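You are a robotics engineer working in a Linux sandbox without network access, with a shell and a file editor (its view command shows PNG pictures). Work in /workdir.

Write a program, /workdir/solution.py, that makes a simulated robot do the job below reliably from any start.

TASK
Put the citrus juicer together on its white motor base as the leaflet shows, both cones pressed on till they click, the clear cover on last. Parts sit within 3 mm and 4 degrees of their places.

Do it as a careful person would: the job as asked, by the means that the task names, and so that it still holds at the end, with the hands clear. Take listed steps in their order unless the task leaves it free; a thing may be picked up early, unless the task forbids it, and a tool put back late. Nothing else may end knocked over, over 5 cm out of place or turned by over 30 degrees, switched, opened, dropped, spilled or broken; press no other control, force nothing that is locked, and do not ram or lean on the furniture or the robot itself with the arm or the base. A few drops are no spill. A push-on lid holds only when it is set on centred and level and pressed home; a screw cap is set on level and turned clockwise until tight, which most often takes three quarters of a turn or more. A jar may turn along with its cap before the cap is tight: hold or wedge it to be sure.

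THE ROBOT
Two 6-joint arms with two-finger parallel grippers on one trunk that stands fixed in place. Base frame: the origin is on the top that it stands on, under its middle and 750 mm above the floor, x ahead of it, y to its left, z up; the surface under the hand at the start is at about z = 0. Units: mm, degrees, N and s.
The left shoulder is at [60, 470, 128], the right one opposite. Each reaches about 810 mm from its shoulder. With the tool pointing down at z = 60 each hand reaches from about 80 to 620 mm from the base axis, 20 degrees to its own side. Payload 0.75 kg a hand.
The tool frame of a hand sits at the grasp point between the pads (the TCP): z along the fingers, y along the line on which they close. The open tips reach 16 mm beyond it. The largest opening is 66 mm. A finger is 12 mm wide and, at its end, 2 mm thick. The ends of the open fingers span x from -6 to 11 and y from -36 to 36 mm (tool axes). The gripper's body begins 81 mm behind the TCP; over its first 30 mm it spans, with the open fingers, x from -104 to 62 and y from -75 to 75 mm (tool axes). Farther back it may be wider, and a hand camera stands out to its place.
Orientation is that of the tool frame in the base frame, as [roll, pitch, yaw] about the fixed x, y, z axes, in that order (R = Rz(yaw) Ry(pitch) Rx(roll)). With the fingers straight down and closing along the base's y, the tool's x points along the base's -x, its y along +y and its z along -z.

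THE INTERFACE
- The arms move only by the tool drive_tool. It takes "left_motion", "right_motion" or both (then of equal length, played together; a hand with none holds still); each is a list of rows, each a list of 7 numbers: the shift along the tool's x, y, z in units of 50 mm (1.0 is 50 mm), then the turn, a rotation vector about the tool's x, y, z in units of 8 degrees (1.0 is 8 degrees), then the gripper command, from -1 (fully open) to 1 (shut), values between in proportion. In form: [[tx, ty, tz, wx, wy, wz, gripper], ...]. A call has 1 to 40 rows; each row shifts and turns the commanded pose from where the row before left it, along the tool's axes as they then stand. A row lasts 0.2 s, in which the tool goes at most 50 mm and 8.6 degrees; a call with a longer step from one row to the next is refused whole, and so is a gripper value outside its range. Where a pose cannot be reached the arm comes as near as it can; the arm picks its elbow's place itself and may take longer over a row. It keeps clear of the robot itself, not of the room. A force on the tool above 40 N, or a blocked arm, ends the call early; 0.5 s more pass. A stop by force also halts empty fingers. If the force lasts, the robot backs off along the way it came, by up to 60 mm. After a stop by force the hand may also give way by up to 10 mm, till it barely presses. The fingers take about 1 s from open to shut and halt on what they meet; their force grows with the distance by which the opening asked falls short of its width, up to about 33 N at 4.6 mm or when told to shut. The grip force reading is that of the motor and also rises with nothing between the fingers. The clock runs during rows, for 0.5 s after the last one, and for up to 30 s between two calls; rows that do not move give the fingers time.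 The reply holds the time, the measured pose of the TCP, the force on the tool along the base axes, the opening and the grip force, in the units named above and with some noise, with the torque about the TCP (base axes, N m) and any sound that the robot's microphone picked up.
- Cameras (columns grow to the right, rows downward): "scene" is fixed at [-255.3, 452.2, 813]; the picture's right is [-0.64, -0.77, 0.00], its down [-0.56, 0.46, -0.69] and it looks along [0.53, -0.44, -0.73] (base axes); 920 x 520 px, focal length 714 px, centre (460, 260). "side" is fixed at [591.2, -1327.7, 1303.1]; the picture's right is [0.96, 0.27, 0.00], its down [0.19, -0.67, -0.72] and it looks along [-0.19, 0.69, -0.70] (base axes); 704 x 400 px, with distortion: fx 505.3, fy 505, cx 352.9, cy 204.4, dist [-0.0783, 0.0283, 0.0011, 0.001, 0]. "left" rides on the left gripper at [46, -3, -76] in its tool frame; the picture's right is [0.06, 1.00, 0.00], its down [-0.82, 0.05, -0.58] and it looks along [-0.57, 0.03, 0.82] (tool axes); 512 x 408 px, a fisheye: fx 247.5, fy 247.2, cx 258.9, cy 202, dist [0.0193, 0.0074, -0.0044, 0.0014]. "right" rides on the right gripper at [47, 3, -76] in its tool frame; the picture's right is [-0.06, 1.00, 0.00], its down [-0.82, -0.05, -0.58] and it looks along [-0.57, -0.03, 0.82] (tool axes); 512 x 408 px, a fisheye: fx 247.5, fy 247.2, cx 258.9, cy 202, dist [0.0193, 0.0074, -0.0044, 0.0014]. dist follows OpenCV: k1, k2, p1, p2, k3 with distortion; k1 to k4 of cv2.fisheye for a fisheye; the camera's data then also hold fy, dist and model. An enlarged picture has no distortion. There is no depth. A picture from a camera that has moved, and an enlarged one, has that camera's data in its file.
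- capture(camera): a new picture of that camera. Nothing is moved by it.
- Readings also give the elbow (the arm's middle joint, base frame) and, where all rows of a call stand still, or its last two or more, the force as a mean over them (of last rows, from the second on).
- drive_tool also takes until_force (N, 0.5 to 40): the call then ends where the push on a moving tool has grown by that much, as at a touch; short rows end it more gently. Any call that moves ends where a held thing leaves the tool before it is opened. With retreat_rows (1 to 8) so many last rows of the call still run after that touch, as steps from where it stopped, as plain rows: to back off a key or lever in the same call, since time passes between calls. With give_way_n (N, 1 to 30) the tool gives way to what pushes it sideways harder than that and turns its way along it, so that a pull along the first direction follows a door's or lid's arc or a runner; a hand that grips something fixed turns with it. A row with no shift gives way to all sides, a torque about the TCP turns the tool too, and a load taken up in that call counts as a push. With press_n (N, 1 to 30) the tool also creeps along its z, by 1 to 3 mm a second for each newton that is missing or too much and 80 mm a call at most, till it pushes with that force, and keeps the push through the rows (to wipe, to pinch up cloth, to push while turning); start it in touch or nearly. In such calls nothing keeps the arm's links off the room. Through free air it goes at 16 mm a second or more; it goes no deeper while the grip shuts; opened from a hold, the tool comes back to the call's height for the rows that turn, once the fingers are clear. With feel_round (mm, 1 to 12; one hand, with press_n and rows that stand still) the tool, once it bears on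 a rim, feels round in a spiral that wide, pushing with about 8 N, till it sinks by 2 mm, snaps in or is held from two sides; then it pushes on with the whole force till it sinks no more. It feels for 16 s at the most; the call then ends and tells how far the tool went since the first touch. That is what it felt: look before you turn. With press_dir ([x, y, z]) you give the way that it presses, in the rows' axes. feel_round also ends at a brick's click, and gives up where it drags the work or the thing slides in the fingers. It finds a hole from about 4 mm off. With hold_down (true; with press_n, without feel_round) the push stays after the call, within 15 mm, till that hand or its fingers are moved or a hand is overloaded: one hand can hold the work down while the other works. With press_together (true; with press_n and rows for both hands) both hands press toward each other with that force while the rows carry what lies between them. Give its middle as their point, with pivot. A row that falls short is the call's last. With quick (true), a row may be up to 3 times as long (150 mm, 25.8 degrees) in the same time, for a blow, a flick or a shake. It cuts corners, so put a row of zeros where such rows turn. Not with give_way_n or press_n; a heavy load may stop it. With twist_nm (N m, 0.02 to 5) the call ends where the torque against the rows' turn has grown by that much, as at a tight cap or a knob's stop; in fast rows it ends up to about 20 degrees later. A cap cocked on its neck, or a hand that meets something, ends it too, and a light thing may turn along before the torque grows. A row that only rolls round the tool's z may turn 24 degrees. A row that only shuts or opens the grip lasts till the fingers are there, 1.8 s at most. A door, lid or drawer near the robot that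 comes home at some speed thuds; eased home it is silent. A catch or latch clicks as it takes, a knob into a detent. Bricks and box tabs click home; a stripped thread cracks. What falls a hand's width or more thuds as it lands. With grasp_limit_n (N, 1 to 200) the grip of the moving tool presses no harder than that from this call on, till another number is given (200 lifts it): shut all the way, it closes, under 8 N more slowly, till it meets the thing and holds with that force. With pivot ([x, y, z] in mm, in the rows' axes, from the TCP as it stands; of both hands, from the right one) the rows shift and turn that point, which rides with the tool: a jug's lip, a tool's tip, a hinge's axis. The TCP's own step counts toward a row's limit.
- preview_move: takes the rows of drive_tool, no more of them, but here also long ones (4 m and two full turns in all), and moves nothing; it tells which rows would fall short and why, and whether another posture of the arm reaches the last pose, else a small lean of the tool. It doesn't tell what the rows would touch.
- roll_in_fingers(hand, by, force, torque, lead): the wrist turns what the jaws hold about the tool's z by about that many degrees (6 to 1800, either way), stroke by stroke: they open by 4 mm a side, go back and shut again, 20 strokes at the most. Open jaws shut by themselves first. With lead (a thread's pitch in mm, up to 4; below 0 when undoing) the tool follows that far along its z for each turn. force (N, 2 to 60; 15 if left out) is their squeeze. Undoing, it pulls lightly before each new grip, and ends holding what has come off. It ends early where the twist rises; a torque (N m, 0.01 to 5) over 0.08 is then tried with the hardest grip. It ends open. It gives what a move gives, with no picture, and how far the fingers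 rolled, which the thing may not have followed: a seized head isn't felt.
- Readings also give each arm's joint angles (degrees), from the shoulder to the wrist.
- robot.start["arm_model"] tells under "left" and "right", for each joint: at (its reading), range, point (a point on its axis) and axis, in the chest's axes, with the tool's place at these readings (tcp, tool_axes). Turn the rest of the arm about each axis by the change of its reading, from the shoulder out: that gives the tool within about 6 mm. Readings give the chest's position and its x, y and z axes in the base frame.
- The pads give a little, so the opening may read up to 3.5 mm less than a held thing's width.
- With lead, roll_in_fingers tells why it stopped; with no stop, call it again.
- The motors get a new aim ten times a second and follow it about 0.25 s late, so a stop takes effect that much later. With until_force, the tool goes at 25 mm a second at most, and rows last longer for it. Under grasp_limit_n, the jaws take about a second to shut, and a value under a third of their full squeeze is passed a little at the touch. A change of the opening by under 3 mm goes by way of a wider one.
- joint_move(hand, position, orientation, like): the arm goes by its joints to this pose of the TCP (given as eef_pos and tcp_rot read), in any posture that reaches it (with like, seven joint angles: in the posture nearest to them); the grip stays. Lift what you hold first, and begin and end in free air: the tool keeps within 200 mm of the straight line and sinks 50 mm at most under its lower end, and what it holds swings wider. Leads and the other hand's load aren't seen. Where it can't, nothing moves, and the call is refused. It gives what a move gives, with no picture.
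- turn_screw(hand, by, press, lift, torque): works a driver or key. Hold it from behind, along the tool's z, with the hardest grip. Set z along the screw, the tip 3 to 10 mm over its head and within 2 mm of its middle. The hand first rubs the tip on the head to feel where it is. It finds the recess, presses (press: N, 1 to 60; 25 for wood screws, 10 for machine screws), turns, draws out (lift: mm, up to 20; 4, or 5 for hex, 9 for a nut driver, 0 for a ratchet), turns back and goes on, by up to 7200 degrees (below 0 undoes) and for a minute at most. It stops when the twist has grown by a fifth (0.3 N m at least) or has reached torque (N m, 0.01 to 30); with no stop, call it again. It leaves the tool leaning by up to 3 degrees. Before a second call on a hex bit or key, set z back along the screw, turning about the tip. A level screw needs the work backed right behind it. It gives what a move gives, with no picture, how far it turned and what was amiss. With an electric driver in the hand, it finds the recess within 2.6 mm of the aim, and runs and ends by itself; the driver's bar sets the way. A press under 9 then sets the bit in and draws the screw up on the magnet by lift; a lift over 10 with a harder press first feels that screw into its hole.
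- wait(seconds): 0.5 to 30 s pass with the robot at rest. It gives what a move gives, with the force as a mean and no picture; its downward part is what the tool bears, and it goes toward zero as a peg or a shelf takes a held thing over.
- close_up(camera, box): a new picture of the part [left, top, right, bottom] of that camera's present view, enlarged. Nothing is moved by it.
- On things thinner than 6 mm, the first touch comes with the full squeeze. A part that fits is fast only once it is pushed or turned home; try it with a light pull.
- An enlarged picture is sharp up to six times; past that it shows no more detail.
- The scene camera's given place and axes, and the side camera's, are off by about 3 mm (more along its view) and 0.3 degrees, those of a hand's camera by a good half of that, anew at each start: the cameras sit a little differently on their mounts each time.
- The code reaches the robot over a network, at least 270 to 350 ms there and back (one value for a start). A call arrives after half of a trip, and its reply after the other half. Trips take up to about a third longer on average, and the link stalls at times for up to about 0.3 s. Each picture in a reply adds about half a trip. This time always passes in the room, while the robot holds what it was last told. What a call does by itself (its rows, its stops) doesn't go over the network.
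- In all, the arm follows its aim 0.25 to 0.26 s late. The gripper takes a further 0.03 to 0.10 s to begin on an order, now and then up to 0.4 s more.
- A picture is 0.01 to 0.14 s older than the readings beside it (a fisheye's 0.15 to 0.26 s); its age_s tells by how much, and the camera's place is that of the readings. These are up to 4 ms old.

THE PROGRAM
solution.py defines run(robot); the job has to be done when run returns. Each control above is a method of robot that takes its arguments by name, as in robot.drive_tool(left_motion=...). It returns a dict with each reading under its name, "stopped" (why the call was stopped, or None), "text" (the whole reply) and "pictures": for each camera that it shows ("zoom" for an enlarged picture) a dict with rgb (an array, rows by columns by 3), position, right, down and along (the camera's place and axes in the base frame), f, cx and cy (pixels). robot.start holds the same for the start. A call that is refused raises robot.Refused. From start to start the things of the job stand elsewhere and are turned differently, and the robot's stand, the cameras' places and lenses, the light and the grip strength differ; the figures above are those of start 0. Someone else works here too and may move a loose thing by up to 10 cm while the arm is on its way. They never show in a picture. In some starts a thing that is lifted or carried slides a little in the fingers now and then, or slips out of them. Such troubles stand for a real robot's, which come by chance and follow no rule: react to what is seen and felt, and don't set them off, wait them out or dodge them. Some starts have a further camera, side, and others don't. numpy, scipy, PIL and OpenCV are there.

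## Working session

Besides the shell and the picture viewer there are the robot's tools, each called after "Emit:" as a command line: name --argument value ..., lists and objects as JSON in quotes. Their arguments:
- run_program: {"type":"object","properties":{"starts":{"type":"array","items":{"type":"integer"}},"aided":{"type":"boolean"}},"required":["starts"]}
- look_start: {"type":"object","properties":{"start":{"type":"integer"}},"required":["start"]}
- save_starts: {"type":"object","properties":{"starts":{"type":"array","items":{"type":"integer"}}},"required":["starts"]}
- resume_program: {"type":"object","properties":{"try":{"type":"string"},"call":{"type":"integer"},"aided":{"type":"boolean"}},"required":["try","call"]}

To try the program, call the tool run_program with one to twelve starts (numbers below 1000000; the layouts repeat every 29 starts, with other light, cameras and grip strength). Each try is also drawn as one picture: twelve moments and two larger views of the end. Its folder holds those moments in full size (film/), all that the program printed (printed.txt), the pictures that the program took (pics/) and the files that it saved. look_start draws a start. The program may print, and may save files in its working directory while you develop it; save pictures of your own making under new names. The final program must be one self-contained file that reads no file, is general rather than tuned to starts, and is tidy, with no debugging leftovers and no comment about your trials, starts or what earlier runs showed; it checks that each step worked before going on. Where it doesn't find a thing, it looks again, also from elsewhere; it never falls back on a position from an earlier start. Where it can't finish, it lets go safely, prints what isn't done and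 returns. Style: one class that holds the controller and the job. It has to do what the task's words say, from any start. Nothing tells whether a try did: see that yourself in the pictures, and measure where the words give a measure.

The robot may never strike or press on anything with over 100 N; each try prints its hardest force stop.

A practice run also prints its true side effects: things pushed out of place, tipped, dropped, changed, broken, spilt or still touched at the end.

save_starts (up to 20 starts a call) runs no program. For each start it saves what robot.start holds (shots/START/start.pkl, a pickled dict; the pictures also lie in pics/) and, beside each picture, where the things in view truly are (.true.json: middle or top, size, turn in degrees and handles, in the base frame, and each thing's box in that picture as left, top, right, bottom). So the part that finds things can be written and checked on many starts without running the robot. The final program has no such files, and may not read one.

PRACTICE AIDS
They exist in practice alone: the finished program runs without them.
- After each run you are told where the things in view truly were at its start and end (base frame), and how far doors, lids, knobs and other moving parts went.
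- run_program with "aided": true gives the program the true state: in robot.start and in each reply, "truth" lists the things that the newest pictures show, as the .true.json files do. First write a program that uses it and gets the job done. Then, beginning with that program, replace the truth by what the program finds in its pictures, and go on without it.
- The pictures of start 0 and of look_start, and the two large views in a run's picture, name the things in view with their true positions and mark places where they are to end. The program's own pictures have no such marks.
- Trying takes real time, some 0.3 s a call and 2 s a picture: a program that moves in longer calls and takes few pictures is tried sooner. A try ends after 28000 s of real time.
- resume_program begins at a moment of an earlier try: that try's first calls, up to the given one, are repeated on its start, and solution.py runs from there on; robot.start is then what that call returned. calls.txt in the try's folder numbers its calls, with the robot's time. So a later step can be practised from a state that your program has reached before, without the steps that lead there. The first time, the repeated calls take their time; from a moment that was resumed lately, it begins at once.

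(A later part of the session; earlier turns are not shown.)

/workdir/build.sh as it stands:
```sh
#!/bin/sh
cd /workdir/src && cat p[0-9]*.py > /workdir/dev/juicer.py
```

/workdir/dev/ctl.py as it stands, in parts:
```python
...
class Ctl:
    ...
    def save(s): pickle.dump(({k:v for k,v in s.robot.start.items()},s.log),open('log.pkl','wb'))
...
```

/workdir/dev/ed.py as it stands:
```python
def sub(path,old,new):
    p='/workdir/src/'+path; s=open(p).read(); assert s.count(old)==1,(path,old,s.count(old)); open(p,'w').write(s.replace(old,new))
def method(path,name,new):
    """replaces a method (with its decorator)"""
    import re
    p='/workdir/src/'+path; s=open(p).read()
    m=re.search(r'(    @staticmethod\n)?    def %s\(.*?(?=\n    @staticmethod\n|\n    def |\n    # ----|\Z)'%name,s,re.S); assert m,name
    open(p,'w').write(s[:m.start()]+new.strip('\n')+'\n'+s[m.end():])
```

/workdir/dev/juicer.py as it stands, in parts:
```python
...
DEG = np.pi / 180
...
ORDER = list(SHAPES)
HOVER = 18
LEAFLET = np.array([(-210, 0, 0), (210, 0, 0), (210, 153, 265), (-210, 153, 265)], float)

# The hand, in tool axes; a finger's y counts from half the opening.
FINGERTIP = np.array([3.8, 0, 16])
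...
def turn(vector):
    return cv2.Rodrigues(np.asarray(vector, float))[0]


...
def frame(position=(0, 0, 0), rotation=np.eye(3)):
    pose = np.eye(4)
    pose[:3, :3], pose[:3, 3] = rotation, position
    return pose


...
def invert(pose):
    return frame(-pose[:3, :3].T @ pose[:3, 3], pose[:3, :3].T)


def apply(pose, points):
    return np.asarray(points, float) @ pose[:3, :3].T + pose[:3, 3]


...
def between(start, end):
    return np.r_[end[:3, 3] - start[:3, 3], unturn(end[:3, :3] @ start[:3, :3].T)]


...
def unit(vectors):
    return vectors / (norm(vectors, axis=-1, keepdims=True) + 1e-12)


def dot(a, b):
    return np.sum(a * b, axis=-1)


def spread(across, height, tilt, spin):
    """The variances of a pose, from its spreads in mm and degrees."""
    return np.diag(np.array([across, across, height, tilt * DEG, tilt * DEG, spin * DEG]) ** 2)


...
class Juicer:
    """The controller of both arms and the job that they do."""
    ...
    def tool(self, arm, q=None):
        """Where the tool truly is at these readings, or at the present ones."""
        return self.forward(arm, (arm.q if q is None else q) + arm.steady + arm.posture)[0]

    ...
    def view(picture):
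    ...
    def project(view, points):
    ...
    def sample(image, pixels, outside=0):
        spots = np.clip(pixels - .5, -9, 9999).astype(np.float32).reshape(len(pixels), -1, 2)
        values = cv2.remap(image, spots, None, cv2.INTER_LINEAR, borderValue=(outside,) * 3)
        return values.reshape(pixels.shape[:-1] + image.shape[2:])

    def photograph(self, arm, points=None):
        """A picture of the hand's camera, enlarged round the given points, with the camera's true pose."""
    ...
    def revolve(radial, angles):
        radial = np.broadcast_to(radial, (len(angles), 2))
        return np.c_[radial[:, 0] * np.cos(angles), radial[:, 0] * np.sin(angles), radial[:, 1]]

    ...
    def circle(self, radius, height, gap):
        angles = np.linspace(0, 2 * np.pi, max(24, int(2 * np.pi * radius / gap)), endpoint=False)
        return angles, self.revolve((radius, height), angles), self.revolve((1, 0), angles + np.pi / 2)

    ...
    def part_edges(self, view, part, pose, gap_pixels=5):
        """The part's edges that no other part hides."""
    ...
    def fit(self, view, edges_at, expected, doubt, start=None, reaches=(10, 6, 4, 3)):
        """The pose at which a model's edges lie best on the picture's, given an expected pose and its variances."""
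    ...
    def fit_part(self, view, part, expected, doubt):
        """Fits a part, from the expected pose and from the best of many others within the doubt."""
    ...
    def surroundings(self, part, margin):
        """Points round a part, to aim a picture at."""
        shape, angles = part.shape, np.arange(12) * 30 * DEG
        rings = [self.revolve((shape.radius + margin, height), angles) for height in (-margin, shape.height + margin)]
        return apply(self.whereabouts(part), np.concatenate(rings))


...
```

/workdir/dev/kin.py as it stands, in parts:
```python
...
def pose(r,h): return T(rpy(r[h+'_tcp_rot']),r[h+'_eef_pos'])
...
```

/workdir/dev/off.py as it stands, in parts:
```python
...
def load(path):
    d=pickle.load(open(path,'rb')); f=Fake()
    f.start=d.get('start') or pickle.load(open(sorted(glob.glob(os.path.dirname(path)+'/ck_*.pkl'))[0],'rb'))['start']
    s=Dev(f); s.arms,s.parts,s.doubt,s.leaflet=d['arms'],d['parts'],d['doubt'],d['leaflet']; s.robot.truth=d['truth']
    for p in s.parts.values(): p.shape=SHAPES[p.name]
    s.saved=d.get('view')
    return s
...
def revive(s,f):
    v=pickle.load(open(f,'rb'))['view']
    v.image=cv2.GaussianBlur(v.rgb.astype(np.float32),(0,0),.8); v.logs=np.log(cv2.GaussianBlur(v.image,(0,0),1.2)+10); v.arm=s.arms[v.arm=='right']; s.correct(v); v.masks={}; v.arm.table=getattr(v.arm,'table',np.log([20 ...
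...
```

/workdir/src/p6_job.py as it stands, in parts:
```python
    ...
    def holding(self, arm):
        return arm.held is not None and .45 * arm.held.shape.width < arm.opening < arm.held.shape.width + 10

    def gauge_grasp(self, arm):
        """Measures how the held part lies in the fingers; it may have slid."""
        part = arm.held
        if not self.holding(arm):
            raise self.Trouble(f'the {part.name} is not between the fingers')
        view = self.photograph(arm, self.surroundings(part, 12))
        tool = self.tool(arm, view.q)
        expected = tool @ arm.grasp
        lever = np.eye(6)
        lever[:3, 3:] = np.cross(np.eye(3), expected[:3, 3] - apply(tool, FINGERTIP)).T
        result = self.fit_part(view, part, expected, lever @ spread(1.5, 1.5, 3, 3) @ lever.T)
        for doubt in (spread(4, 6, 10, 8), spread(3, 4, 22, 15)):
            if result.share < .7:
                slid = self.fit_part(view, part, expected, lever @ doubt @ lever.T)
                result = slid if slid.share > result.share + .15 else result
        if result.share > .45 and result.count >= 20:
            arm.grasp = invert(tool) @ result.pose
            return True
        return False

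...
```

View /workdir/pics/m.png

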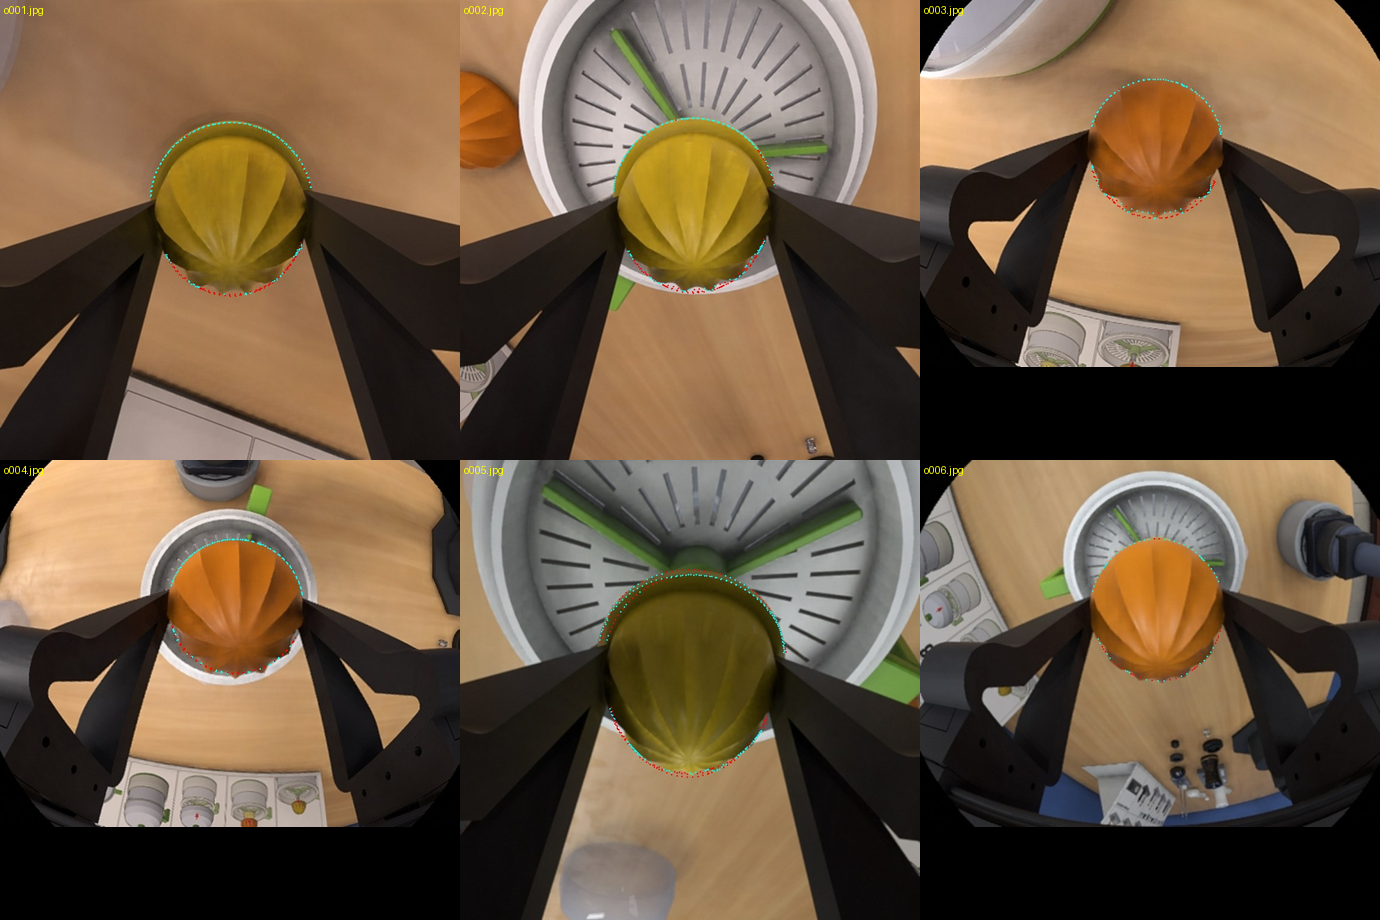

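```bash
cd /workdir && cat > dev/gb.py <<'E'
"""gauge bench: saved gauge pictures with a trusted grasp"""
import sys,re; sys.path.insert(0,'/workdir/dev')
from off import *
def cases(runs=('019','020','026','029'),names=None):
    for f in sorted(sum((glob.glob('/workdir/runs/%s_*/log.txt'%r) for r in runs),[])):
        k={}
        for l in open(f):
            m=re.match(r'\[(\d+) .*gauge (.*?) (True|False) .* tilt (\S+)/(\d+)',l)
            if m and (not names or m.group(2) in names):
                k[m.group(2)]=k.get(m.group(2),0)+1
                if k[m.group(2)]<=2: yield os.path.dirname(f)+'/v%03d.pkl'%int(m.group(1)),m.group(2),k[m.group(2)],float(m.group(4)),float(m.group(5))
def prepare(f):
    s=load(f); s.verbose=0; s.overlay=lambda *a:None; s.note=lambda *a:None
    v=revive(s,f); s.photograph=lambda *a,**k:v
    return s,v,v.arm
def pivot(a): return frame(FINGERTIP)@frame(rotation=turn((0,a*DEG,0)))@frame(-FINGERTIP)
E
cat > dev/t_cone.py <<'E'
from gb import *
for f,name,k,est,true in cases(names=sys.argv[1].split(',')):
    if true>2: continue
    s,v,arm=prepare(f); part=arm.held; tool=s.tool(arm,v.q)
    if k==2 and est>3: pass
    row=[]
    for a in (-24,-16,-8,0,8,16,24):
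        e=tool@pivot(a)@arm.grasp
        lever=np.eye(6); lever[:3,3:]=np.cross(np.eye(3),e[:3,3]-apply(tool,FINGERTIP)).T
        r=s.fit(v,lambda p:s.part_edges(v,part,p),e,lever@spread(1.5,1.5,3,3)@lever.T)
        row.append('%.2f(%3.0f)'%(r.share,between(arm.grasp,invert(tool)@r.pose)[4]/DEG))
    print(f[14:],name[:5],k,' '.join(row))
E
cd dev && OMP_NUM_THREADS=1 python3 t_cone.py "small cone,large cone" | head -90
```

```text
019_start43/v222.pkl small 1 0.62(-24) 0.49(-16) 0.65( -8) 0.64( -1) 0.55(  7) 0.31( 15) 0.24( 24)
019_start43/v224.pkl small 2 0.51(-24) 0.47(-16) 0.61( -8) 0.60( -1) 0.59(  8) 0.46( 14) 0.20( 24)
019_start43/v254.pkl large 1 0.63(-24) 0.60(-16) 0.84( -7) 0.88( -1) 0.60(  7) 0.36( 16) 0.35( 23)
019_start43/v256.pkl large 2 0.56(-24) 0.45(-16) 0.60( -7) 0.81(  0) 0.76(  6) 0.43( 16) 0.35( 24)
019_start44/v215.pkl small 1 0.57(-23) 0.89(-17) 0.76( -8) 0.67( -1) 0.58(  7) 0.50( 15) 0.28( 24)
019_start44/v259.pkl large 1 0.63(-25) 0.61(-15) 0.79( -6) 0.90( -1) 0.65(  6) 0.47( 16) 0.36( 24)
019_start44/v261.pkl large 2 0.46(-24) 0.52(-15) 0.59( -7) 0.77( -0) 0.65(  7) 0.48( 15) 0.45( 23)
020_start40/v363.pkl small 1 0.71(-23) 0.53(-16) 0.64( -8) 0.72(  0) 0.68(  6) 0.39( 16) 0.30( 23)
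020_start40/v365.pkl small 2 0.34(-23) 0.73(-15) 0.73( -7) 0.67( -1) 0.66(  8) 0.49( 15) 0.36( 24)
020_start40/v396.pkl large 1 0.69(-24) 0.60(-16) 0.81( -7) 0.87( -0) 0.71(  7) 0.46( 15) 0.37( 24)
020_start40/v398.pkl large 2 0.44(-24) 0.48(-16) 0.62( -7) 0.73( -0) 0.57(  8) 0.58( 16) 0.55( 23)
020_start41/v202.pkl small 1 0.51(-25) 0.51(-15) 0.71( -7) 0.69(  0) 0.57(  6) 0.37( 15) 0.32( 23)
020_start41/v204.pkl small 2 0.59(-23) 0.59(-15) 0.74( -7) 0.73( -0) 0.63(  7) 0.40( 14) 0.35( 23)
020_start41/v239.pkl large 1 0.73(-24) 0.64(-17) 0.82( -6) 0.87( -0) 0.71(  6) 0.36( 15) 0.27( 23)
020_start41/v241.pkl large 2 0.61(-24) 0.49(-16) 0.74( -7) 0.81( -1) 0.55(  7) 0.49( 15) 0.28( 24)
020_start45/v243.pkl small 1 0.51(-24) 0.45(-16) 0.75( -7) 0.71(  0) 0.52(  6) 0.45( 16) 0.27( 24)
020_start45/v245.pkl small 2 0.56(-24) 0.50(-15) 0.67( -7) 0.73( -0) 0.64(  8) 0.43( 15) 0.40( 24)
020_start45/v281.pkl large 1 0.41(-24) 0.70(-15) 0.81( -8) 0.84( -1) 0.55(  7) 0.26( 16) 0.31( 24)
020_start45/v283.pkl large 2 0.41(-24) 0.46(-16) 0.64( -7) 0.77( -1) 0.63(  7) 0.42( 16) 0.38( 23)
020_start46/v232.pkl small 1 0.52(-23) 0.59(-15) 0.64( -8) 0.57( -1) 0.46(  7) 0.34( 15) 0.25( 24)
020_start46/v234.pkl small 2 0.25(-23) 0.57(-14) 0.59( -8) 0.60(  0) 0.59(  8) 0.45( 14) 0.21( 24)
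020_start46/v263.pkl large 1 0.62(-25) 0.54(-16) 0.88( -6) 0.93( -1) 0.70(  7) 0.46( 16) 0.41( 22)
020_start46/v265.pkl large 2 0.56(-24) 0.53(-16) 0.67( -6) 0.86( -0) 0.73(  7) 0.53( 15) 0.54( 24)
020_start47/v400.pkl small 1 0.57(-23) 0.65(-15) 0.66( -8) 0.69( -1) 0.55(  6) 0.32( 16) 0.19( 24)
020_start47/v402.pkl small 2 0.41(-23) 0.75(-15) 0.69( -8) 0.70( -1) 0.54(  6) 0.38( 16) 0.21( 24)
020_start47/v431.pkl large 1 0.53(-23) 0.67(-16) 0.73( -7) 0.85( -0) 0.65(  7) 0.44( 16) 0.48( 23)
020_start47/v433.pkl large 2 0.37(-24) 0.56(-15) 0.65( -6) 0.77( -0) 0.61(  7) 0.57( 15) 0.43( 24)
020_start48/v218.pkl small 1 0.70(-22) 0.89(-18) 0.83( -9) 0.76( -1) 0.58(  7) 0.50( 15) 0.24( 24)
020_start48/v220.pkl small 2 0.83(-20) 0.90(-17) 0.87( -8) 0.81( -1) 0.67(  8) 0.56( 15) 0.34( 23)
020_start48/v251.pkl large 1 0.58(-24) 0.59(-15) 0.81( -6) 0.93( -1) 0.63(  7) 0.36( 16) 0.43( 24)
020_start48/v253.pkl large 2 0.42(-24) 0.49(-15) 0.64( -7) 0.80( -0) 0.72(  6) 0.44( 16) 0.55( 23)
020_start49/v233.pkl small 1 0.37(-24) 0.38(-16) 0.65( -7) 0.83(  0) 0.52(  7) 0.38( 16) 0.37( 24)
020_start49/v235.pkl small 2 0.40(-24) 0.42(-15) 0.65( -6) 0.81( -0) 0.54(  7) 0.47( 16) 0.34( 24)
020_start49/v275.pkl large 1 0.55(-25) 0.60(-15) 0.78( -6) 0.95( -1) 0.68(  6) 0.40( 16) 0.36( 23)
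020_start49/v277.pkl large 2 0.43(-24) 0.58(-15) 0.62( -7) 0.84( -1) 0.61(  7) 0.43( 15) 0.43( 23)
020_start50/v200.pkl small 1 0.56(-24) 0.87(-15) 0.82( -8) 0.69( -1) 0.65(  7) 0.48( 15) 0.29( 23)
020_start50/v202.pkl small 2 0.51(-25) 0.86(-17) 0.86( -7) 0.86( -2) 0.67(  7) 0.58( 14) 0.37( 23)
020_start50/v232.pkl large 1 0.42(-24) 0.44(-15) 0.78( -6) 0.91(  0) 0.74(  6) 0.45( 15) 0.37( 24)
020_start50/v234.pkl large 2 0.41(-24) 0.45(-15) 0.66( -6) 0.80( -0) 0.62(  7) 0.61( 15) 0.44( 24)
026_start46/v221.pkl small 1 0.59(-23) 0.58(-15) 0.65( -8) 0.62( -0) 0.47(  7) 0.31( 16) 0.20( 23)
026_start46/v223.pkl small 2 0.25(-24) 0.57(-15) 0.62( -8) 0.63(  0) 0.53(  8) 0.48( 14) 0.25( 24)
026_start46/v261.pkl large 1 0.33(-24) 0.46(-14) 0.65( -6) 0.84( -0) 0.74(  4) 0.43( 15) 0.33( 25)
026_start46/v263.pkl large 2 0.37(-24) 0.54(-14) 0.75( -6) 0.77( -0) 0.50(  6) 0.43( 16) 0.38( 23)
026_start51/v295.pkl small 1 0.62(-25) 0.54(-15) 0.61( -8) 0.57( -0) 0.49(  7) 0.41( 15) 0.27( 24)
026_start51/v297.pkl small 2 0.56(-25) 0.53(-15) 0.55( -8) 0.63(  0) 0.56(  8) 0.52( 14) 0.29( 23)
026_start51/v327.pkl large 1 0.69(-24) 0.49(-16) 0.86( -6) 0.96( -0) 0.78(  6) 0.45( 16) 0.30( 24)
026_start51/v329.pkl large 2 0.69(-24) 0.56(-16) 0.86( -6) 0.93( -1) 0.77(  6) 0.46( 15) 0.39( 23)
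029_start56/v214.pkl small 1 0.56(-25) 0.49(-15) 0.70( -7) 0.73(  0) 0.57(  7) 0.42( 15) 0.30( 24)
029_start56/v216.pkl small 2 0.45(-23) 0.55(-14) 0.72( -7) 0.71( -0) 0.59(  7) 0.43( 15) 0.33( 24)
029_start56/v251.pkl large 1 0.73(-25) 0.54(-16) 0.90( -6) 0.98( -1) 0.77(  6) 0.44( 15) 0.38( 24)
029_start56/v253.pkl large 2 0.55(-24) 0.61(-15) 0.72( -6) 0.90( -0) 0.75(  7) 0.51( 15) 0.43( 23)
029_start57/v227.pkl small 1 0.43(-24) 0.41(-15) 0.56( -9) 0.59( -0) 0.58(  8) 0.43( 15) 0.23( 23)
029_start57/v229.pkl small 2 0.23(-24) 0.58(-15) 0.58( -8) 0.55( -0) 0.64(  7) 0.44( 15) 0.17( 24)
029_start57/v271.pkl large 1 0.64(-23) 0.59(-16) 0.76( -8) 0.72( -1) 0.46(  8) 0.37( 16) 0.25( 24)
029_start57/v273.pkl large 2 0.66(-23) 0.71(-16) 0.70( -8) 0.78( -0) 0.45(  8) 0.39( 15) 0.24( 24)
029_start58/v228.pkl small 1 0.35(-23) 0.82(-15) 0.77( -9) 0.68( -1) 0.55(  7) 0.47( 15) 0.30( 23)
029_start58/v230.pkl small 2 0.82(-21) 0.87(-15) 0.87( -8) 0.78( -1) 0.55(  8) 0.54( 15) 0.38( 23)
029_start58/v266.pkl large 1 0.32(-24) 0.39(-15) 0.37( -8) 0.76(  0) 0.53(  6) 0.45( 16) 0.42( 24)
029_start58/v268.pkl large 2 0.49(-24) 0.56(-15) 0.71( -5) 0.76(  0) 0.60(  7) 0.55( 15) 0.41( 24)
029_start59/v208.pkl small 1 0.67(-25) 0.58(-15) 0.63( -7) 0.63( -1) 0.53(  7) 0.31( 16) 0.19( 24)
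029_start59/v210.pkl small 2 0.60(-25) 0.50(-15) 0.59( -8) 0.59( -0) 0.57(  8) 0.52( 15) 0.25( 24)
029_start59/v244.pkl large 1 0.61(-24) 0.51(-16) 0.81( -6) 0.83(  0) 0.81(  6) 0.52( 15) 0.44( 23)
029_start59/v246.pkl large 2 0.57(-24) 0.47(-16) 0.69( -6) 0.78( -0) 0.70(  8) 0.48( 16) 0.57( 23)
029_start60/v212.pkl small 1 0.47(-24) 0.70(-14) 0.71( -7) 0.73( -0) 0.62(  6) 0.39( 15) 0.39( 23)
029_start60/v214.pkl small 2 0.47(-23) 0.63(-15) 0.65( -8) 0.61( -0) 0.59(  8) 0.41( 14) 0.32( 24)
029_start60/v247.pkl large 1 0.69(-23) 0.70(-17) 0.82( -8) 0.80(  0) 0.76(  6) 0.39( 15) 0.39( 23)
029_start60/v249.pkl large 2 0.50(-24) 0.46(-16) 0.61( -7) 0.78( -0) 0.58(  6) 0.46( 16) 0.42( 24)
029_start61/v225.pkl small 1 0.63(-27) 0.53(-15) 0.68( -7) 0.68(  0) 0.57(  6) 0.41( 16) 0.30( 24)
029_start61/v227.pkl small 2 0.68(-26) 0.51(-16) 0.66( -7) 0.65( -1) 0.60(  8) 0.33( 14) 0.33( 24)
029_start61/v268.pkl large 1 0.70(-24) 0.75(-15) 0.86( -7) 0.85( -1) 0.60(  7) 0.41( 16) 0.48( 23)
029_start61/v270.pkl large 2 0.46(-24) 0.44(-15) 0.63( -7) 0.76(  0) 0.63(  7) 0.46( 15) 0.41( 24)
029_start62/v235.pkl small 1 0.40(-24) 0.50(-15) 0.62( -8) 0.67( -0) 0.53(  7) 0.33( 16) 0.23( 24)
029_start62/v237.pkl small 2 0.18(-24) 0.64(-15) 0.66( -8) 0.70( -1) 0.56(  7) 0.41( 15) 0.19( 24)
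029_start62/v279.pkl large 1 0.70(-23) 0.71(-15) 0.69( -8) 0.65( -0) 0.45(  7) 0.41( 16) 0.43( 24)
029_start63/v204.pkl small 1 0.48(-25) 0.37(-15) 0.69( -7) 0.65(  0) 0.52(  8) 0.44( 15) 0.30( 25)
029_start63/v206.pkl small 2 0.51(-25) 0.54(-15) 0.69( -8) 0.65(  0) 0.54(  8) 0.47( 14) 0.25( 24)
029_start63/v239.pkl large 1 0.56(-24) 0.51(-16) 0.87( -5) 0.94( -1) 0.61(  7) 0.33( 15) 0.28( 23)
029_start63/v241.pkl large 2 0.46(-24) 0.57(-15) 0.67( -7) 0.80( -0) 0.64(  7) 0.45( 15) 0.43( 24)
029_start65/v218.pkl small 1 0.70(-26) 0.68(-15) 0.70( -8) 0.66( -1) 0.53(  6) 0.32( 16) 0.24( 24)
029_start65/v220.pkl small 2 0.43(-26) 0.49(-15) 0.70( -8) 0.67( -1) 0.57(  8) 0.39( 14) 0.17( 24)
029_start65/v254.pkl large 1 0.55(-23) 0.56(-16) 0.80( -6) 0.89( -1) 0.69(  6) 0.43( 15) 0.25( 24)
029_start65/v256.pkl large 2 0.38(-23) 0.48(-16) 0.60( -7) 0.70( -0) 0.65(  7) 0.46( 16) 0.49( 23)
029_start66/v275.pkl small 1 0.55(-24) 0.51(-14) 0.68( -7) 0.78(  0) 0.70(  5) 0.31( 16) 0.32( 24)
029_start66/v277.pkl small 2 0.60(-24) 0.52(-16) 0.72( -7) 0.74( -0) 0.68(  8) 0.49( 14) 0.38( 24)
029_start66/v320.pkl large 1 0.54(-24) 0.61(-16) 0.80( -7) 0.88( -1) 0.62(  7) 0.27( 16) 0.24( 23)
029_start66/v322.pkl large 2 0.61(-24) 0.37(-16) 0.59( -7) 0.74(  0) 0.69(  6) 0.42( 16) 0.28( 23)
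029_start67/v224.pkl small 1 0.72(-27) 0.61(-15) 0.76( -7) 0.73( -0) 0.60(  7) 0.36( 14) 0.36( 23)
029_start67/v226.pkl small 2 0.53(-25) 0.44(-16) 0.63( -7) 0.59( -1) 0.58(  8) 0.38( 14) 0.36( 23)
029_start67/v259.pkl large 1 0.70(-23) 0.65(-16) 0.64( -7) 0.69( -0) 0.57(  7) 0.46( 15) 0.27( 24)
029_start67/v261.pkl large 2 0.68(-23) 0.60(-16) 0.61( -7) 0.67( -1) 0.56(  7) 0.36( 15) 0.25( 24)
```

```bash
cd /workdir && cat > dev/t_cone2.py <<'E'
from gb import *
def ribs(s,view,part,pose,mode):
    radii,heights=np.transpose(part.shape.profile[2:])
    hs=part.shape.height*np.linspace(*mode[:2],14)
    rs=np.interp(hs,heights,radii)
    angles=np.arange(0,361,2)*DEG
    pts=apply(pose,np.stack([s.revolve((r,h),angles) for r,h in zip(rs,hs)]))
    normals=unit(np.cross(np.gradient(pts,axis=1),np.gradient(pts,axis=0)))
    facing=dot(normals,unit(view.pose[:3,3]-pts))>.3
    px=s.project(view,pts)
    steps=np.gradient(np.log(s.sample(view.image,px).sum(-1)+30),axis=1)*facing*(s.sample(view.blind,px,outside=1)==0)
    steps=np.clip(steps,-mode[2],mode[2])
    return norm(steps.sum(0))/norm(steps)
modes=[(.3,.93,.03),(.3,.93,1),(.5,.97,.02)]
E=[]
for f,name,k,est,true in cases(names=sys.argv[1].split(',')):
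    if true>2 or f.endswith('62/v281.pkl'): continue
    s,v,arm=prepare(f); part=arm.held; tool=s.tool(arm,v.q)
    A=np.arange(-28,29,4); R=[]
    for a in A:
        e=tool@pivot(a)@arm.grasp
        lever=np.eye(6); lever[:3,3:]=np.cross(np.eye(3),e[:3,3]-apply(tool,FINGERTIP)).T
        r=s.fit(v,lambda p:s.part_edges(v,part,p),e,lever@spread(1.5,1.5,1,3)@lever.T)
        R.append([ribs(s,v,part,r.pose,m) for m in modes])
    R=np.array(R); E.append(A[R.argmax(0)])
    print(f[14:],name[:5],k,E[-1],' '.join('%.1f'%x for x in R[:,0]))
print(np.mean(E,0),np.std(E,0),np.abs(E).max(0))
E
cd dev && OMP_NUM_THREADS=1 python3 t_cone2.py "small cone,large cone" | awk 'NR%3==0 || /^\[/'
```

```text
019_start43/v254.pkl large 1 [0 4 0] 1.3 1.4 1.6 1.8 2.1 2.4 2.6 2.7 2.6 2.3 2.0 1.8 1.6 1.7 1.5
019_start44/v259.pkl large 1 [-12   8 -16] 1.7 1.9 2.1 2.3 2.3 2.3 2.3 2.3 2.3 2.3 2.1 1.9 1.8 1.6 1.5
020_start40/v365.pkl small 2 [0 0 0] 1.2 1.3 1.5 1.6 1.9 2.1 2.4 2.6 2.5 2.2 2.1 2.1 2.0 1.8 1.9
020_start41/v202.pkl small 1 [4 0 4] 1.1 1.2 1.3 1.4 1.7 2.0 2.3 2.6 2.7 2.5 2.3 2.2 1.9 1.8 1.8
020_start41/v241.pkl large 2 [0 0 0] 1.0 1.2 1.4 1.6 1.9 2.2 2.7 2.8 2.8 2.5 2.3 2.0 1.9 1.8 1.6
020_start45/v281.pkl large 1 [0 0 0] 1.2 1.3 1.5 1.8 2.1 2.5 2.8 2.8 2.7 2.4 2.2 2.1 1.9 1.8 1.8
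020_start46/v234.pkl small 2 [0 0 0] 1.2 1.2 1.3 1.5 1.6 1.9 2.3 2.6 2.4 2.0 1.9 1.8 1.7 1.6 1.5
020_start47/v400.pkl small 1 [4 0 0] 1.2 1.1 1.3 1.4 1.6 2.0 2.4 2.7 2.7 2.6 2.3 2.2 2.1 1.8 1.7
020_start47/v433.pkl large 2 [4 4 4] 1.5 1.6 1.6 1.7 1.9 2.0 2.3 2.5 2.5 2.4 2.3 2.3 2.2 2.1 2.0
020_start48/v251.pkl large 1 [0 8 4] 1.8 1.9 1.8 1.9 2.0 2.1 2.3 2.4 2.3 2.3 2.2 2.0 1.9 1.8 1.9
020_start49/v235.pkl small 2 [0 0 0] 1.5 1.7 1.8 2.0 2.3 2.4 2.6 2.7 2.7 2.6 2.6 2.5 2.5 2.5 2.4
020_start50/v200.pkl small 1 [0 0 0] 1.3 1.4 1.4 1.5 1.5 1.6 1.9 2.0 1.6 1.3 1.3 1.4 1.4 1.2 1.2
020_start50/v234.pkl large 2 [16 12  8] 1.8 1.9 2.0 2.0 2.1 2.3 2.5 2.5 2.6 2.7 2.7 2.7 2.7 2.7 2.6
026_start46/v261.pkl large 1 [16 16  4] 1.5 1.7 1.7 1.6 1.6 1.8 2.0 2.1 2.1 2.2 2.3 2.4 2.3 2.3 2.2
026_start51/v297.pkl small 2 [0 0 0] 1.2 1.2 1.3 1.4 1.4 1.7 2.1 2.4 2.1 1.7 1.7 1.6 1.6 1.5 1.4
029_start56/v214.pkl small 1 [4 0 4] 1.5 1.5 1.6 1.7 1.9 2.1 2.4 2.6 2.7 2.6 2.4 2.4 2.4 2.1 2.2
029_start56/v253.pkl large 2 [4 0 0] 1.4 1.5 1.7 1.8 2.1 2.5 2.7 2.8 2.9 2.8 2.5 2.3 2.1 2.1 2.1
029_start57/v271.pkl large 1 [0 0 0] 1.3 1.4 1.4 1.3 1.4 1.6 1.9 2.1 2.0 1.7 1.5 1.3 1.3 1.2 1.1
029_start58/v230.pkl small 2 [0 0 0] 1.2 1.2 1.1 1.4 1.4 1.6 2.0 2.4 2.2 1.7 1.7 1.6 1.5 1.5 1.2
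029_start59/v208.pkl small 1 [0 0 0] 1.1 1.1 1.2 1.3 1.4 1.7 2.2 2.6 2.5 2.1 1.9 1.7 1.7 1.5 1.5
029_start59/v246.pkl large 2 [12  8  4] 1.4 1.6 1.7 1.6 1.6 1.7 1.9 2.1 2.2 2.2 2.3 2.2 2.2 2.2 2.1
029_start60/v247.pkl large 1 [8 8 0] 1.4 1.5 1.5 1.8 2.0 2.0 2.0 2.0 2.0 2.1 1.9 1.7 1.6 1.5 1.4
029_start61/v227.pkl small 2 [0 0 0] 1.2 1.2 1.4 1.5 1.7 2.1 2.5 2.7 2.7 2.3 2.3 2.3 2.1 1.9 1.9
029_start62/v235.pkl small 1 [0 0 0] 1.2 1.2 1.2 1.3 1.5 1.7 2.1 2.6 2.3 1.9 1.7 1.6 1.5 1.4 1.4
029_start63/v204.pkl small 1 [0 0 0] 1.2 1.3 1.3 1.4 1.5 1.9 2.2 2.7 2.4 2.1 2.0 1.7 1.6 1.5 1.4
029_start63/v241.pkl large 2 [0 8 4] 1.6 1.6 1.7 1.9 1.8 1.9 2.2 2.3 2.3 2.3 2.3 2.3 2.3 2.2 2.3
029_start65/v254.pkl large 1 [12 12  8] 1.4 1.8 1.9 1.9 2.0 1.9 2.0 2.0 2.1 2.1 2.1 2.0 1.9 1.7 1.6
029_start66/v277.pkl small 2 [4 0 0] 1.2 1.3 1.5 1.7 2.0 2.3 2.6 2.8 2.8 2.6 2.5 2.5 2.3 2.4 2.1
029_start67/v224.pkl small 1 [4 4 4] 1.5 1.5 1.5 1.5 1.5 1.6 1.9 2.1 2.3 2.2 2.1 2.2 2.0 1.8 1.8
029_start67/v261.pkl large 2 [4 0 0] 1.3 1.4 1.4 1.6 1.6 1.8 2.1 2.5 2.5 2.0 1.9 1.7 1.6 1.4 1.4
[3.3 3.3 1.1] [7.  5.6 5. ] [28 24 28]
```

```bash
cd /workdir && cat > dev/t_cone2.py <<'E'
from gb import *
def ribs(s,view,part,pose,mode):
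    radii,heights=np.transpose(part.shape.profile[2:])
    hs=part.shape.height*np.linspace(*mode[:2],14)
    rs=np.interp(hs,heights,radii)
    angles=np.arange(0,361,mode[4])*DEG
    pts=apply(pose,np.stack([s.revolve((r,h),angles) for r,h in zip(rs,hs)]))
    normals=unit(np.cross(np.gradient(pts,axis=1),np.gradient(pts,axis=0)))
    facing=dot(normals,unit(view.pose[:3,3]-pts))>mode[5]
    px=s.project(view,pts)
    st=np.log(s.sample(view.image,px).sum(-1)+30)
    for _ in range(mode[3]): st=np.gradient(st,axis=1)
    steps=st*facing*(s.sample(view.blind,px,outside=1)==0)
    steps=np.clip(steps,-mode[2],mode[2])
    return norm(steps.sum(0))/norm(steps)
modes=[(.3,.93,.01,2,2,.3),(.5,.97,.01,2,2,.3),(.3,.97,1,2,2,.3),(.3,.97,.004,3,2,.3),(.3,.97,.01,2,3,.3),(.3,.97,.01,2,2,.6),(.3,.97,.01,2,2,.1),(.3,.97,.004,2,1,.3)]
E=[]
for f,name,k,est,true in cases(names=sys.argv[1].split(',')):
    if true>2 or f.endswith('62/v281.pkl'): continue
    s,v,arm=prepare(f); part=arm.held; tool=s.tool(arm,v.q)
    A=np.arange(-27,28,3); R=[]
    for a in A:
        e=tool@pivot(a)@arm.grasp
        lever=np.eye(6); lever[:3,3:]=np.cross(np.eye(3),e[:3,3]-apply(tool,FINGERTIP)).T
        r=s.fit(v,lambda p:s.part_edges(v,part,p),e,lever@spread(1.5,1.5,1,3)@lever.T)
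        R.append([ribs(s,v,part,r.pose,m) for m in modes])
    R=np.array(R); E.append(A[R.argmax(0)])
    if np.abs(E[-1][:3]).max()>3: print(f[14:],name[:5],k,E[-1],' '.join('%.1f'%x for x in R[:,0]))
print(len(E),np.mean(E,0),np.std(E,0),np.abs(E).max(0))
E
cd dev && OMP_NUM_THREADS=1 python3 t_cone2.py "small cone,large cone"
```

```text
019_start44/v259.pkl large 1 [3 6 3 3 6 3 6 6] 1.4 1.5 1.7 1.9 2.0 2.1 2.0 2.0 2.0 2.1 2.2 2.2 2.1 2.0 1.9 1.8 1.6 1.5 1.5
019_start44/v261.pkl large 2 [-15   6 -12 -12  12   0   6   0] 1.1 1.1 1.2 1.6 1.9 1.8 1.7 1.7 1.7 1.7 1.8 1.8 1.8 1.6 1.7 1.6 1.5 1.5 1.5
020_start40/v396.pkl large 1 [6 0 0 0 0 0 0 0] 1.1 1.1 1.2 1.3 1.6 1.8 2.0 2.0 2.0 2.0 2.1 2.1 2.0 1.8 1.7 1.5 1.5 1.5 1.4
020_start46/v263.pkl large 1 [6 3 3 3 0 0 0 0] 1.3 1.4 1.5 1.6 1.8 1.8 1.9 2.1 2.1 2.2 2.2 2.3 2.2 2.0 1.8 1.7 1.6 1.6 1.5
020_start47/v431.pkl large 1 [-12   3   9  -9  -9   0   3  -9] 1.2 1.4 1.4 1.6 1.8 2.1 2.1 2.0 1.8 1.9 2.0 2.0 1.9 1.7 1.7 1.6 1.7 1.5 1.5
020_start48/v251.pkl large 1 [6 6 6 6 3 3 6 6] 1.3 1.5 1.7 1.9 1.9 1.9 1.9 2.0 2.1 2.2 2.3 2.3 2.2 2.1 2.0 1.8 1.8 1.8 1.7
020_start48/v253.pkl large 2 [6 3 3 3 3 3 3 3] 1.1 1.3 1.4 1.5 1.6 1.6 1.6 1.7 1.8 1.9 1.9 2.0 1.8 1.6 1.6 1.5 1.5 1.4 1.5
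020_start49/v275.pkl large 1 [-15   3   6 -18 -18  -6   3   0] 1.5 1.6 1.8 1.9 2.1 2.0 1.9 1.9 1.8 1.9 2.0 1.9 1.9 1.8 1.7 1.8 1.8 1.6 1.7
020_start49/v277.pkl large 2 [3 6 3 0 0 0 6 0] 1.3 1.4 1.6 1.9 1.8 1.9 1.9 2.0 2.2 2.1 2.2 2.2 2.0 1.8 1.8 1.7 1.7 1.6 1.6
020_start50/v232.pkl large 1 [6 6 9 3 3 0 3 3] 1.7 1.9 2.0 2.1 2.1 2.1 2.1 2.2 2.2 2.3 2.4 2.5 2.4 2.2 2.3 2.3 2.2 2.1 2.1
020_start50/v234.pkl large 2 [ 3  6  6  0  6 -3  0  3] 1.4 1.4 1.6 1.8 1.8 1.9 2.1 2.2 2.4 2.4 2.4 2.4 2.2 2.2 2.2 2.0 2.1 2.2 2.0
026_start46/v261.pkl large 1 [21  6  3 15 21 21  6 -3] 1.2 1.5 1.4 1.4 1.3 1.4 1.4 1.5 1.7 1.7 1.8 1.7 1.7 1.8 1.7 1.8 1.9 1.8 1.6
026_start46/v263.pkl large 2 [27  6  3  6 18 21  6  0] 1.3 1.4 1.5 1.5 1.2 1.4 1.4 1.5 1.7 1.8 1.8 1.9 1.7 1.7 1.7 1.8 1.8 1.8 1.9
029_start58/v266.pkl large 1 [24 24  9 21 24 27 27 21] 1.3 1.3 1.5 1.6 1.5 1.6 1.2 1.4 1.6 1.8 1.8 1.8 1.9 1.9 1.9 2.0 2.0 2.0 2.0
029_start58/v268.pkl large 2 [21  3  3  3 21 21 21 21] 1.3 1.5 1.5 1.4 1.3 1.2 1.2 1.4 1.6 1.8 1.9 1.8 1.8 1.8 1.9 1.9 2.1 2.0 1.9
029_start60/v247.pkl large 1 [-12   3  -9 -12   3   0   0  -9] 1.2 1.2 1.2 1.5 1.6 1.9 1.9 1.8 1.8 1.8 1.9 1.8 1.8 1.7 1.6 1.5 1.3 1.4 1.3
029_start61/v268.pkl large 1 [ 3  3 -9  3  9  0  3  6] 1.1 1.1 1.1 1.3 1.5 1.6 1.6 1.7 1.8 1.7 1.8 1.8 1.7 1.5 1.4 1.3 1.2 1.2 1.3
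029_start63/v239.pkl large 1 [ 9  6  3  3  6 21  6 12] 1.0 1.2 1.3 1.5 1.7 1.7 1.5 1.5 1.6 1.7 1.9 2.0 2.0 1.8 1.8 1.6 1.6 1.5 1.4
029_start63/v241.pkl large 2 [6 3 6 0 6 0 0 0] 1.2 1.3 1.4 1.5 1.6 1.6 1.6 1.4 1.7 1.9 1.9 1.9 1.8 1.6 1.7 1.6 1.6 1.6 1.5
029_start65/v254.pkl large 1 [12  6 12  9 12  0 12  9] 1.4 1.6 1.5 1.8 1.9 1.9 1.7 1.8 1.8 1.9 2.0 2.0 2.0 2.0 1.9 1.7 1.8 1.7 1.5
029_start66/v320.pkl large 1 [-3  0 -6 -3 -3  3  0  0] 1.0 1.0 1.1 1.2 1.6 1.7 1.9 2.1 2.2 2.1 2.0 2.0 1.9 1.8 1.6 1.5 1.5 1.4 1.3
029_start67/v224.pkl small 1 [ 9  9  3  0 12  6  6  6] 1.1 1.1 1.2 1.3 1.3 1.4 1.5 1.7 1.8 1.9 2.0 2.1 2.1 1.9 1.8 1.9 1.7 1.7 1.6
029_start67/v226.pkl small 2 [9 9 3 9 9 3 9 9] 1.1 1.2 1.3 1.3 1.3 1.4 1.5 1.5 1.5 1.7 1.9 1.9 2.0 1.8 1.8 1.8 1.7 1.6 1.5
90 [1.6 1.7 0.9 0.7 1.9 2.4 1.9 1.1] [6.2 3.3 3.3 4.7 6.4 5.4 4.5 4.1] [27 24 12 21 27 27 27 21]
```

```bash
cd /workdir && cat > /tmp/e3.py <<'E'
import sys; sys.path.insert(0,'/workdir/dev')
from ed import *
method('p6_job.py','gauge_grasp','''
    def rib_agreement(self, view, shape, pose):
        """How well the lines on a cone run along its meridians, which tells its lean better than its outline does."""
        radii, heights = np.transpose(shape.profile[2:])
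        points = apply(pose, [self.revolve((np.interp(height, heights, radii), height), np.arange(181) * 2 * DEG)
                              for height in np.linspace(.45, .97, 14) * shape.height])
        normals, pixels = unit(np.cross(*np.gradient(points, axis=(1, 0)))), self.project(view, points)
        shown = (dot(normals, unit(view.pose[:3, 3] - points)) > .3) & (self.sample(view.blind, pixels, outside=1) == 0)
        shade = np.log(self.sample(view.image, pixels).sum(axis=2) + 30)
        lines = np.clip(np.gradient(np.gradient(shade, axis=1), axis=1), -.03, .03) * shown
        return norm(lines.sum(axis=0)) / (norm(lines) + 1e-9)

    def gauge_grasp(self, arm):
        """Measures how the held part lies in the fingers; it may have slid down or swung round the fingertips."""
        part = arm.held
        if not self.holding(arm):
            raise self.Trouble(f'the {part.name} is not between the fingers')
        view = self.photograph(arm, self.surroundings(part, 12))
        tips = self.tool(arm, view.q) @ frame(FINGERTIP)

        def attempt(swing, doubt):
            expected = tips @ frame(rotation=turn((0, swing * DEG, 0))) @ frame(-FINGERTIP) @ arm.grasp
            lever = np.eye(6)
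            lever[:3, 3:] = np.cross(np.eye(3), (expected - tips)[:3, 3]).T
            found = self.fit_part(view, part, expected, lever @ doubt @ lever.T)
            found.merit = found.share + (RIBS * self.rib_agreement(view, part.shape, found.pose) if part.shape.clicks else 0)
            return found

        result = attempt(0, spread(1.5, 1.5, 3, 3))
        if result.share < .7 or part.shape.clicks:
            others = [attempt(swing, spread(3, 4, 3, 3)) for swing in range(-35, 36, 7)]
            slid = max(others + [attempt(0, spread(4, 6, 3 if part.shape.clicks else 10, 8))], key=lambda found: found.merit)
            result = slid if slid.merit > result.merit + MARGIN else result
        arm.gauged = result.share > .45 and result.count >= 20
        if arm.gauged:
            arm.grasp = invert(self.tool(arm, view.q)) @ result.pose
        return arm.gauged
''')
sub('p0_head.py',"HOVER = 18\n","HOVER = 18\nRIBS, MARGIN = .5, .15\n")
E
python3 /tmp/e3.py && ./build.sh && cat > dev/t_gb.py <<'E'
from gb import *
import juicer
names=sys.argv[1].split(','); step=int(sys.argv[2]); rng=np.random.default_rng(0)
if len(sys.argv)>3: juicer.RIBS,juicer.MARGIN=eval(sys.argv[3])
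S=[(0,0),(8,0),(-8,0),(20,0),(-20,0),(0,7)]
res={}
t0=time.time()
for i,(f,name,k,est,true) in enumerate([c for c in cases(names=names) if abs(c[3]-c[4])<2 or c[2]==1 and 'cone' in c[1] or c[0].endswith('57/v229.pkl')][::step]):
    if f.endswith('62/v281.pkl') or f.endswith('62/v318.pkl') or f.endswith('58/v189.pkl'): continue
    s,v,arm=prepare(f); part=arm.held; tool=s.tool(arm,v.q)
    e=tool@arm.grasp; lever=np.eye(6); lever[:3,3:]=np.cross(np.eye(3),e[:3,3]-apply(tool,FINGERTIP)).T
    ref=invert(tool)@Juicer.fit_part(s,v,part,e,lever@spread(1.5,1.5,3,3)@lever.T).pose
    row=[]
    for a,dz in S:
        arm.grasp=pivot(a)@frame((0,0,-dz))@ref; ok=Juicer.gauge_grasp(s,arm)
        d=between(tool@ref,tool@arm.grasp); row.append((norm(d[:2]),abs(d[2]),norm(d[3:5])/DEG,ok))
    res.setdefault(name,[]).append(row)
for n,r in res.items():
    r=np.array(r,float); print(n,len(r))
    for j,sl in enumerate(S): print('  ',sl,'xy mean %.1f max %.1f | z mean %.1f max %.1f | tilt mean %.1f max %.0f n>6: %d | failed %d'%(r[:,j,0].mean(),r[:,j,0].max(),r[:,j,1].mean(),r[:,j,1].max(),r[:,j,2].mean(),r[:,j,2].max(),(r[:,j,2]>6).sum(),(r[:,j,3]==0).sum()))
print(time.time()-t0)
E
cd dev; export OMP_NUM_THREADS=1 OPENBLAS_NUM_THREADS=1; (timeout 560 python3 t_gb.py "small cone,large cone" 3 > /tmp/a.txt 2>&1 &); timeout 560 python3 t_gb.py "spindle,jug,strainer,sweep,cover" 7; sleep 5; cat /tmp/a.txt
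```

```text
(no output)
```

```bash
cd /workdir/dev; pkill -f t_gb.py; export OMP_NUM_THREADS=1 OPENBLAS_NUM_THREADS=1; cat > /tmp/prof.py <<'E'
import sys; sys.path.insert(0,'/workdir/dev')
from gb import *
import cProfile,pstats
for f in ('029_start57/v229.pkl','029_start64/v183.pkl','029_start58/v073.pkl'):
    s,v,arm=prepare('/workdir/runs/'+f); g=arm.grasp
    pr=cProfile.Profile(); t=time.time(); pr.enable(); print(Juicer.gauge_grasp(s,arm),between(g,arm.grasp)*np.r_[1,1,1,[1/DEG]*3]); pr.disable(); print(time.time()-t)
    pstats.Stats(pr).sort_stats('cumtime').print_stats(9)
E
python3 /tmp/prof.py | grep -v "^$" | cut -c1-150
```

```text
True [ 0.2 -0.1 -0.2  0.3 -0.2 -0. ]
7.151331424713135
         1695536 function calls (1695520 primitive calls) in 7.151 seconds
   Ordered by: cumulative time
   List reduced from 253 to 9 due to restriction <9>
   ncalls  tottime  percall  cumtime  percall filename:lineno(function)
        1    0.000    0.000    7.150    7.150 /workdir/dev/juicer.py:1149(gauge_grasp)
       13    0.001    0.000    7.148    0.550 /workdir/dev/juicer.py:1157(attempt)
       13    0.000    0.000    7.088    0.545 /workdir/dev/harness.py:54(fit_part)
       13    0.021    0.002    7.087    0.545 /workdir/dev/juicer.py:688(fit_part)
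       39    0.149    0.004    6.118    0.157 /workdir/dev/juicer.py:649(fit)
      195    0.042    0.000    4.443    0.023 /workdir/dev/juicer.py:600(part_edges)
      182    0.001    0.000    4.190    0.023 /workdir/dev/juicer.py:690(edges_at)
      195    0.007    0.000    3.626    0.019 /workdir/dev/juicer.py:575(outline)
      195    0.208    0.001    3.618    0.019 /workdir/dev/juicer.py:543(silhouette)
True [ -7.9   6.   13.4  -0.5 -26.5  -0.6]
7.7533118724823
         1884819 function calls (1884813 primitive calls) in 7.753 seconds
   Ordered by: cumulative time
   List reduced from 250 to 9 due to restriction <9>
   ncalls  tottime  percall  cumtime  percall filename:lineno(function)
        1    0.000    0.000    7.752    7.752 /workdir/dev/juicer.py:1149(gauge_grasp)
       13    0.001    0.000    7.750    0.596 /workdir/dev/juicer.py:1157(attempt)
       13    0.000    0.000    7.747    0.596 /workdir/dev/harness.py:54(fit_part)
       13    0.021    0.002    7.747    0.596 /workdir/dev/juicer.py:688(fit_part)
       39    0.146    0.004    6.374    0.163 /workdir/dev/juicer.py:649(fit)
      195    0.038    0.000    4.675    0.024 /workdir/dev/juicer.py:600(part_edges)
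      182    0.001    0.000    4.386    0.024 /workdir/dev/juicer.py:690(edges_at)
      195    0.065    0.000    4.144    0.021 /workdir/dev/juicer.py:575(outline)
      585    0.263    0.000    2.078    0.004 /workdir/dev/juicer.py:563(bar_silhouette)
True [-0.6  0.7  0.2 -0.2 -0.1 -0. ]
6.285592555999756
         1072285 function calls (1072279 primitive calls) in 6.285 seconds
   Ordered by: cumulative time
   List reduced from 248 to 9 due to restriction <9>
   ncalls  tottime  percall  cumtime  percall filename:lineno(function)
        1    0.000    0.000    6.285    6.285 /workdir/dev/juicer.py:1149(gauge_grasp)
       13    0.001    0.000    6.283    0.483 /workdir/dev/juicer.py:1157(attempt)
       13    0.000    0.000    6.280    0.483 /workdir/dev/harness.py:54(fit_part)
       13    0.019    0.001    6.280    0.483 /workdir/dev/juicer.py:688(fit_part)
       39    0.136    0.003    4.013    0.103 /workdir/dev/juicer.py:649(fit)
       13    0.226    0.017    2.127    0.164 /workdir/dev/juicer.py:675(contrast)
      195    0.039    0.000    1.894    0.010 /workdir/dev/juicer.py:600(part_edges)
      182    0.001    0.000    1.781    0.010 /workdir/dev/juicer.py:690(edges_at)
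       39    0.332    0.009    1.545    0.040 /workdir/dev/juicer.py:678(<genexpr>)
```

```bash
cd /workdir && cat > /tmp/e4.py <<'E'
import sys; sys.path.insert(0,'/workdir/dev')
from ed import *
method('p6_job.py','gauge_grasp','''
    def gauge_grasp(self, arm):
        """Measures how the held part lies in the fingers; it may have slid down or swung round the fingertips."""
        part, ribbed = arm.held, arm.held.shape.clicks
        if not self.holding(arm):
            raise self.Trouble(f'the {part.name} is not between the fingers')
        view = self.photograph(arm, self.surroundings(part, 12))
        tool = self.tool(arm, view.q)

        def guess(swing, *spreads):
            pose = tool @ frame(FINGERTIP, turn((0, swing * DEG, 0))) @ frame(-FINGERTIP) @ arm.grasp
            lever = np.eye(6)
            lever[:3, 3:] = np.cross(np.eye(3), pose[:3, 3] - apply(tool, FINGERTIP)).T
            return pose, lever @ spread(*spreads) @ lever.T

        def merit(found):
            return found.share + (RIBS * self.rib_agreement(view, part.shape, found.pose) if ribbed else 0)

        def promise(swing):
            pose, doubt = guess(swing, 3, 4, 3, 3)
            edges = self.part_edges(view, part, pose)
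            return merit(self.fit(view, lambda _: edges, pose, doubt, reaches=(16, 10, 6, 4, 3)))

        result = self.fit_part(view, part, *guess(0, 1.5, 1.5, 3, 3))
        if result.share < .7 or ribbed:
            swung = guess(max(range(-35, 36, 7), key=promise), 3, 4, 3, 3)
            sunk = guess(0, 4, 6, 3 if ribbed else 10, 8)
            slid = max((self.fit_part(view, part, *other) for other in (swung, sunk)), key=merit)
            result = slid if merit(slid) > merit(result) + MARGIN else result
        arm.gauged = result.share > .45 and result.count >= 20
        if arm.gauged:
            arm.grasp = invert(tool) @ result.pose
        return arm.gauged
''')
E
python3 /tmp/e4.py && ./build.sh; cd dev; export OMP_NUM_THREADS=1 OPENBLAS_NUM_THREADS=1; cat > /tmp/prof.py <<'E'
import sys; sys.path.insert(0,'/workdir/dev')
from gb import *
ims=[]
for f in ('029_start64/v183.pkl','029_start64/v186.pkl','029_start62/v279.pkl','029_start57/v229.pkl'):
    s,v,arm=prepare('/workdir/runs/'+f); g=arm.grasp
    t=time.time(); print(Juicer.gauge_grasp(s,arm),between(g,arm.grasp)*np.r_[1,1,1,[1/DEG]*3],g[:3,3],time.time()-t)
    pose=s.tool(arm,v.q)@arm.grasp; e=s.part_edges(v,arm.held,pose); im=cv2.resize(v.rgb,None,fx=1.3,fy=1.3)
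    for u in s.project(v,apply(pose,e[:,:3])): cv2.circle(im,tuple((u*1.3).astype(int).tolist()),1,(255,0,0),-1)
    ims.append(im[:400,:660])
Image.fromarray(np.vstack([np.hstack(ims[:2]),np.hstack(ims[2:])])).save('/workdir/pics/m.png')
E
python3 /tmp/prof.py
```

```text
True [ -7.9   6.   13.4  -0.5 -26.5  -0.6] [38.8 -5.8 25.8] 1.3631591796875
True [ -8.    5.8  13.9   0.1 -26.5  -0.5] [38.8 -5.8 25.8] 1.9694914817810059
True [ 0.1 -0.2  0.2 -0.1 -0.  -0. ] [ 2.1  0.2 20.3] 1.6155180931091309
True [ 0.2 -0.1 -0.2  0.3 -0.2 -0. ] [ 2.9 -0.3 21.8] 1.8512420654296875
```

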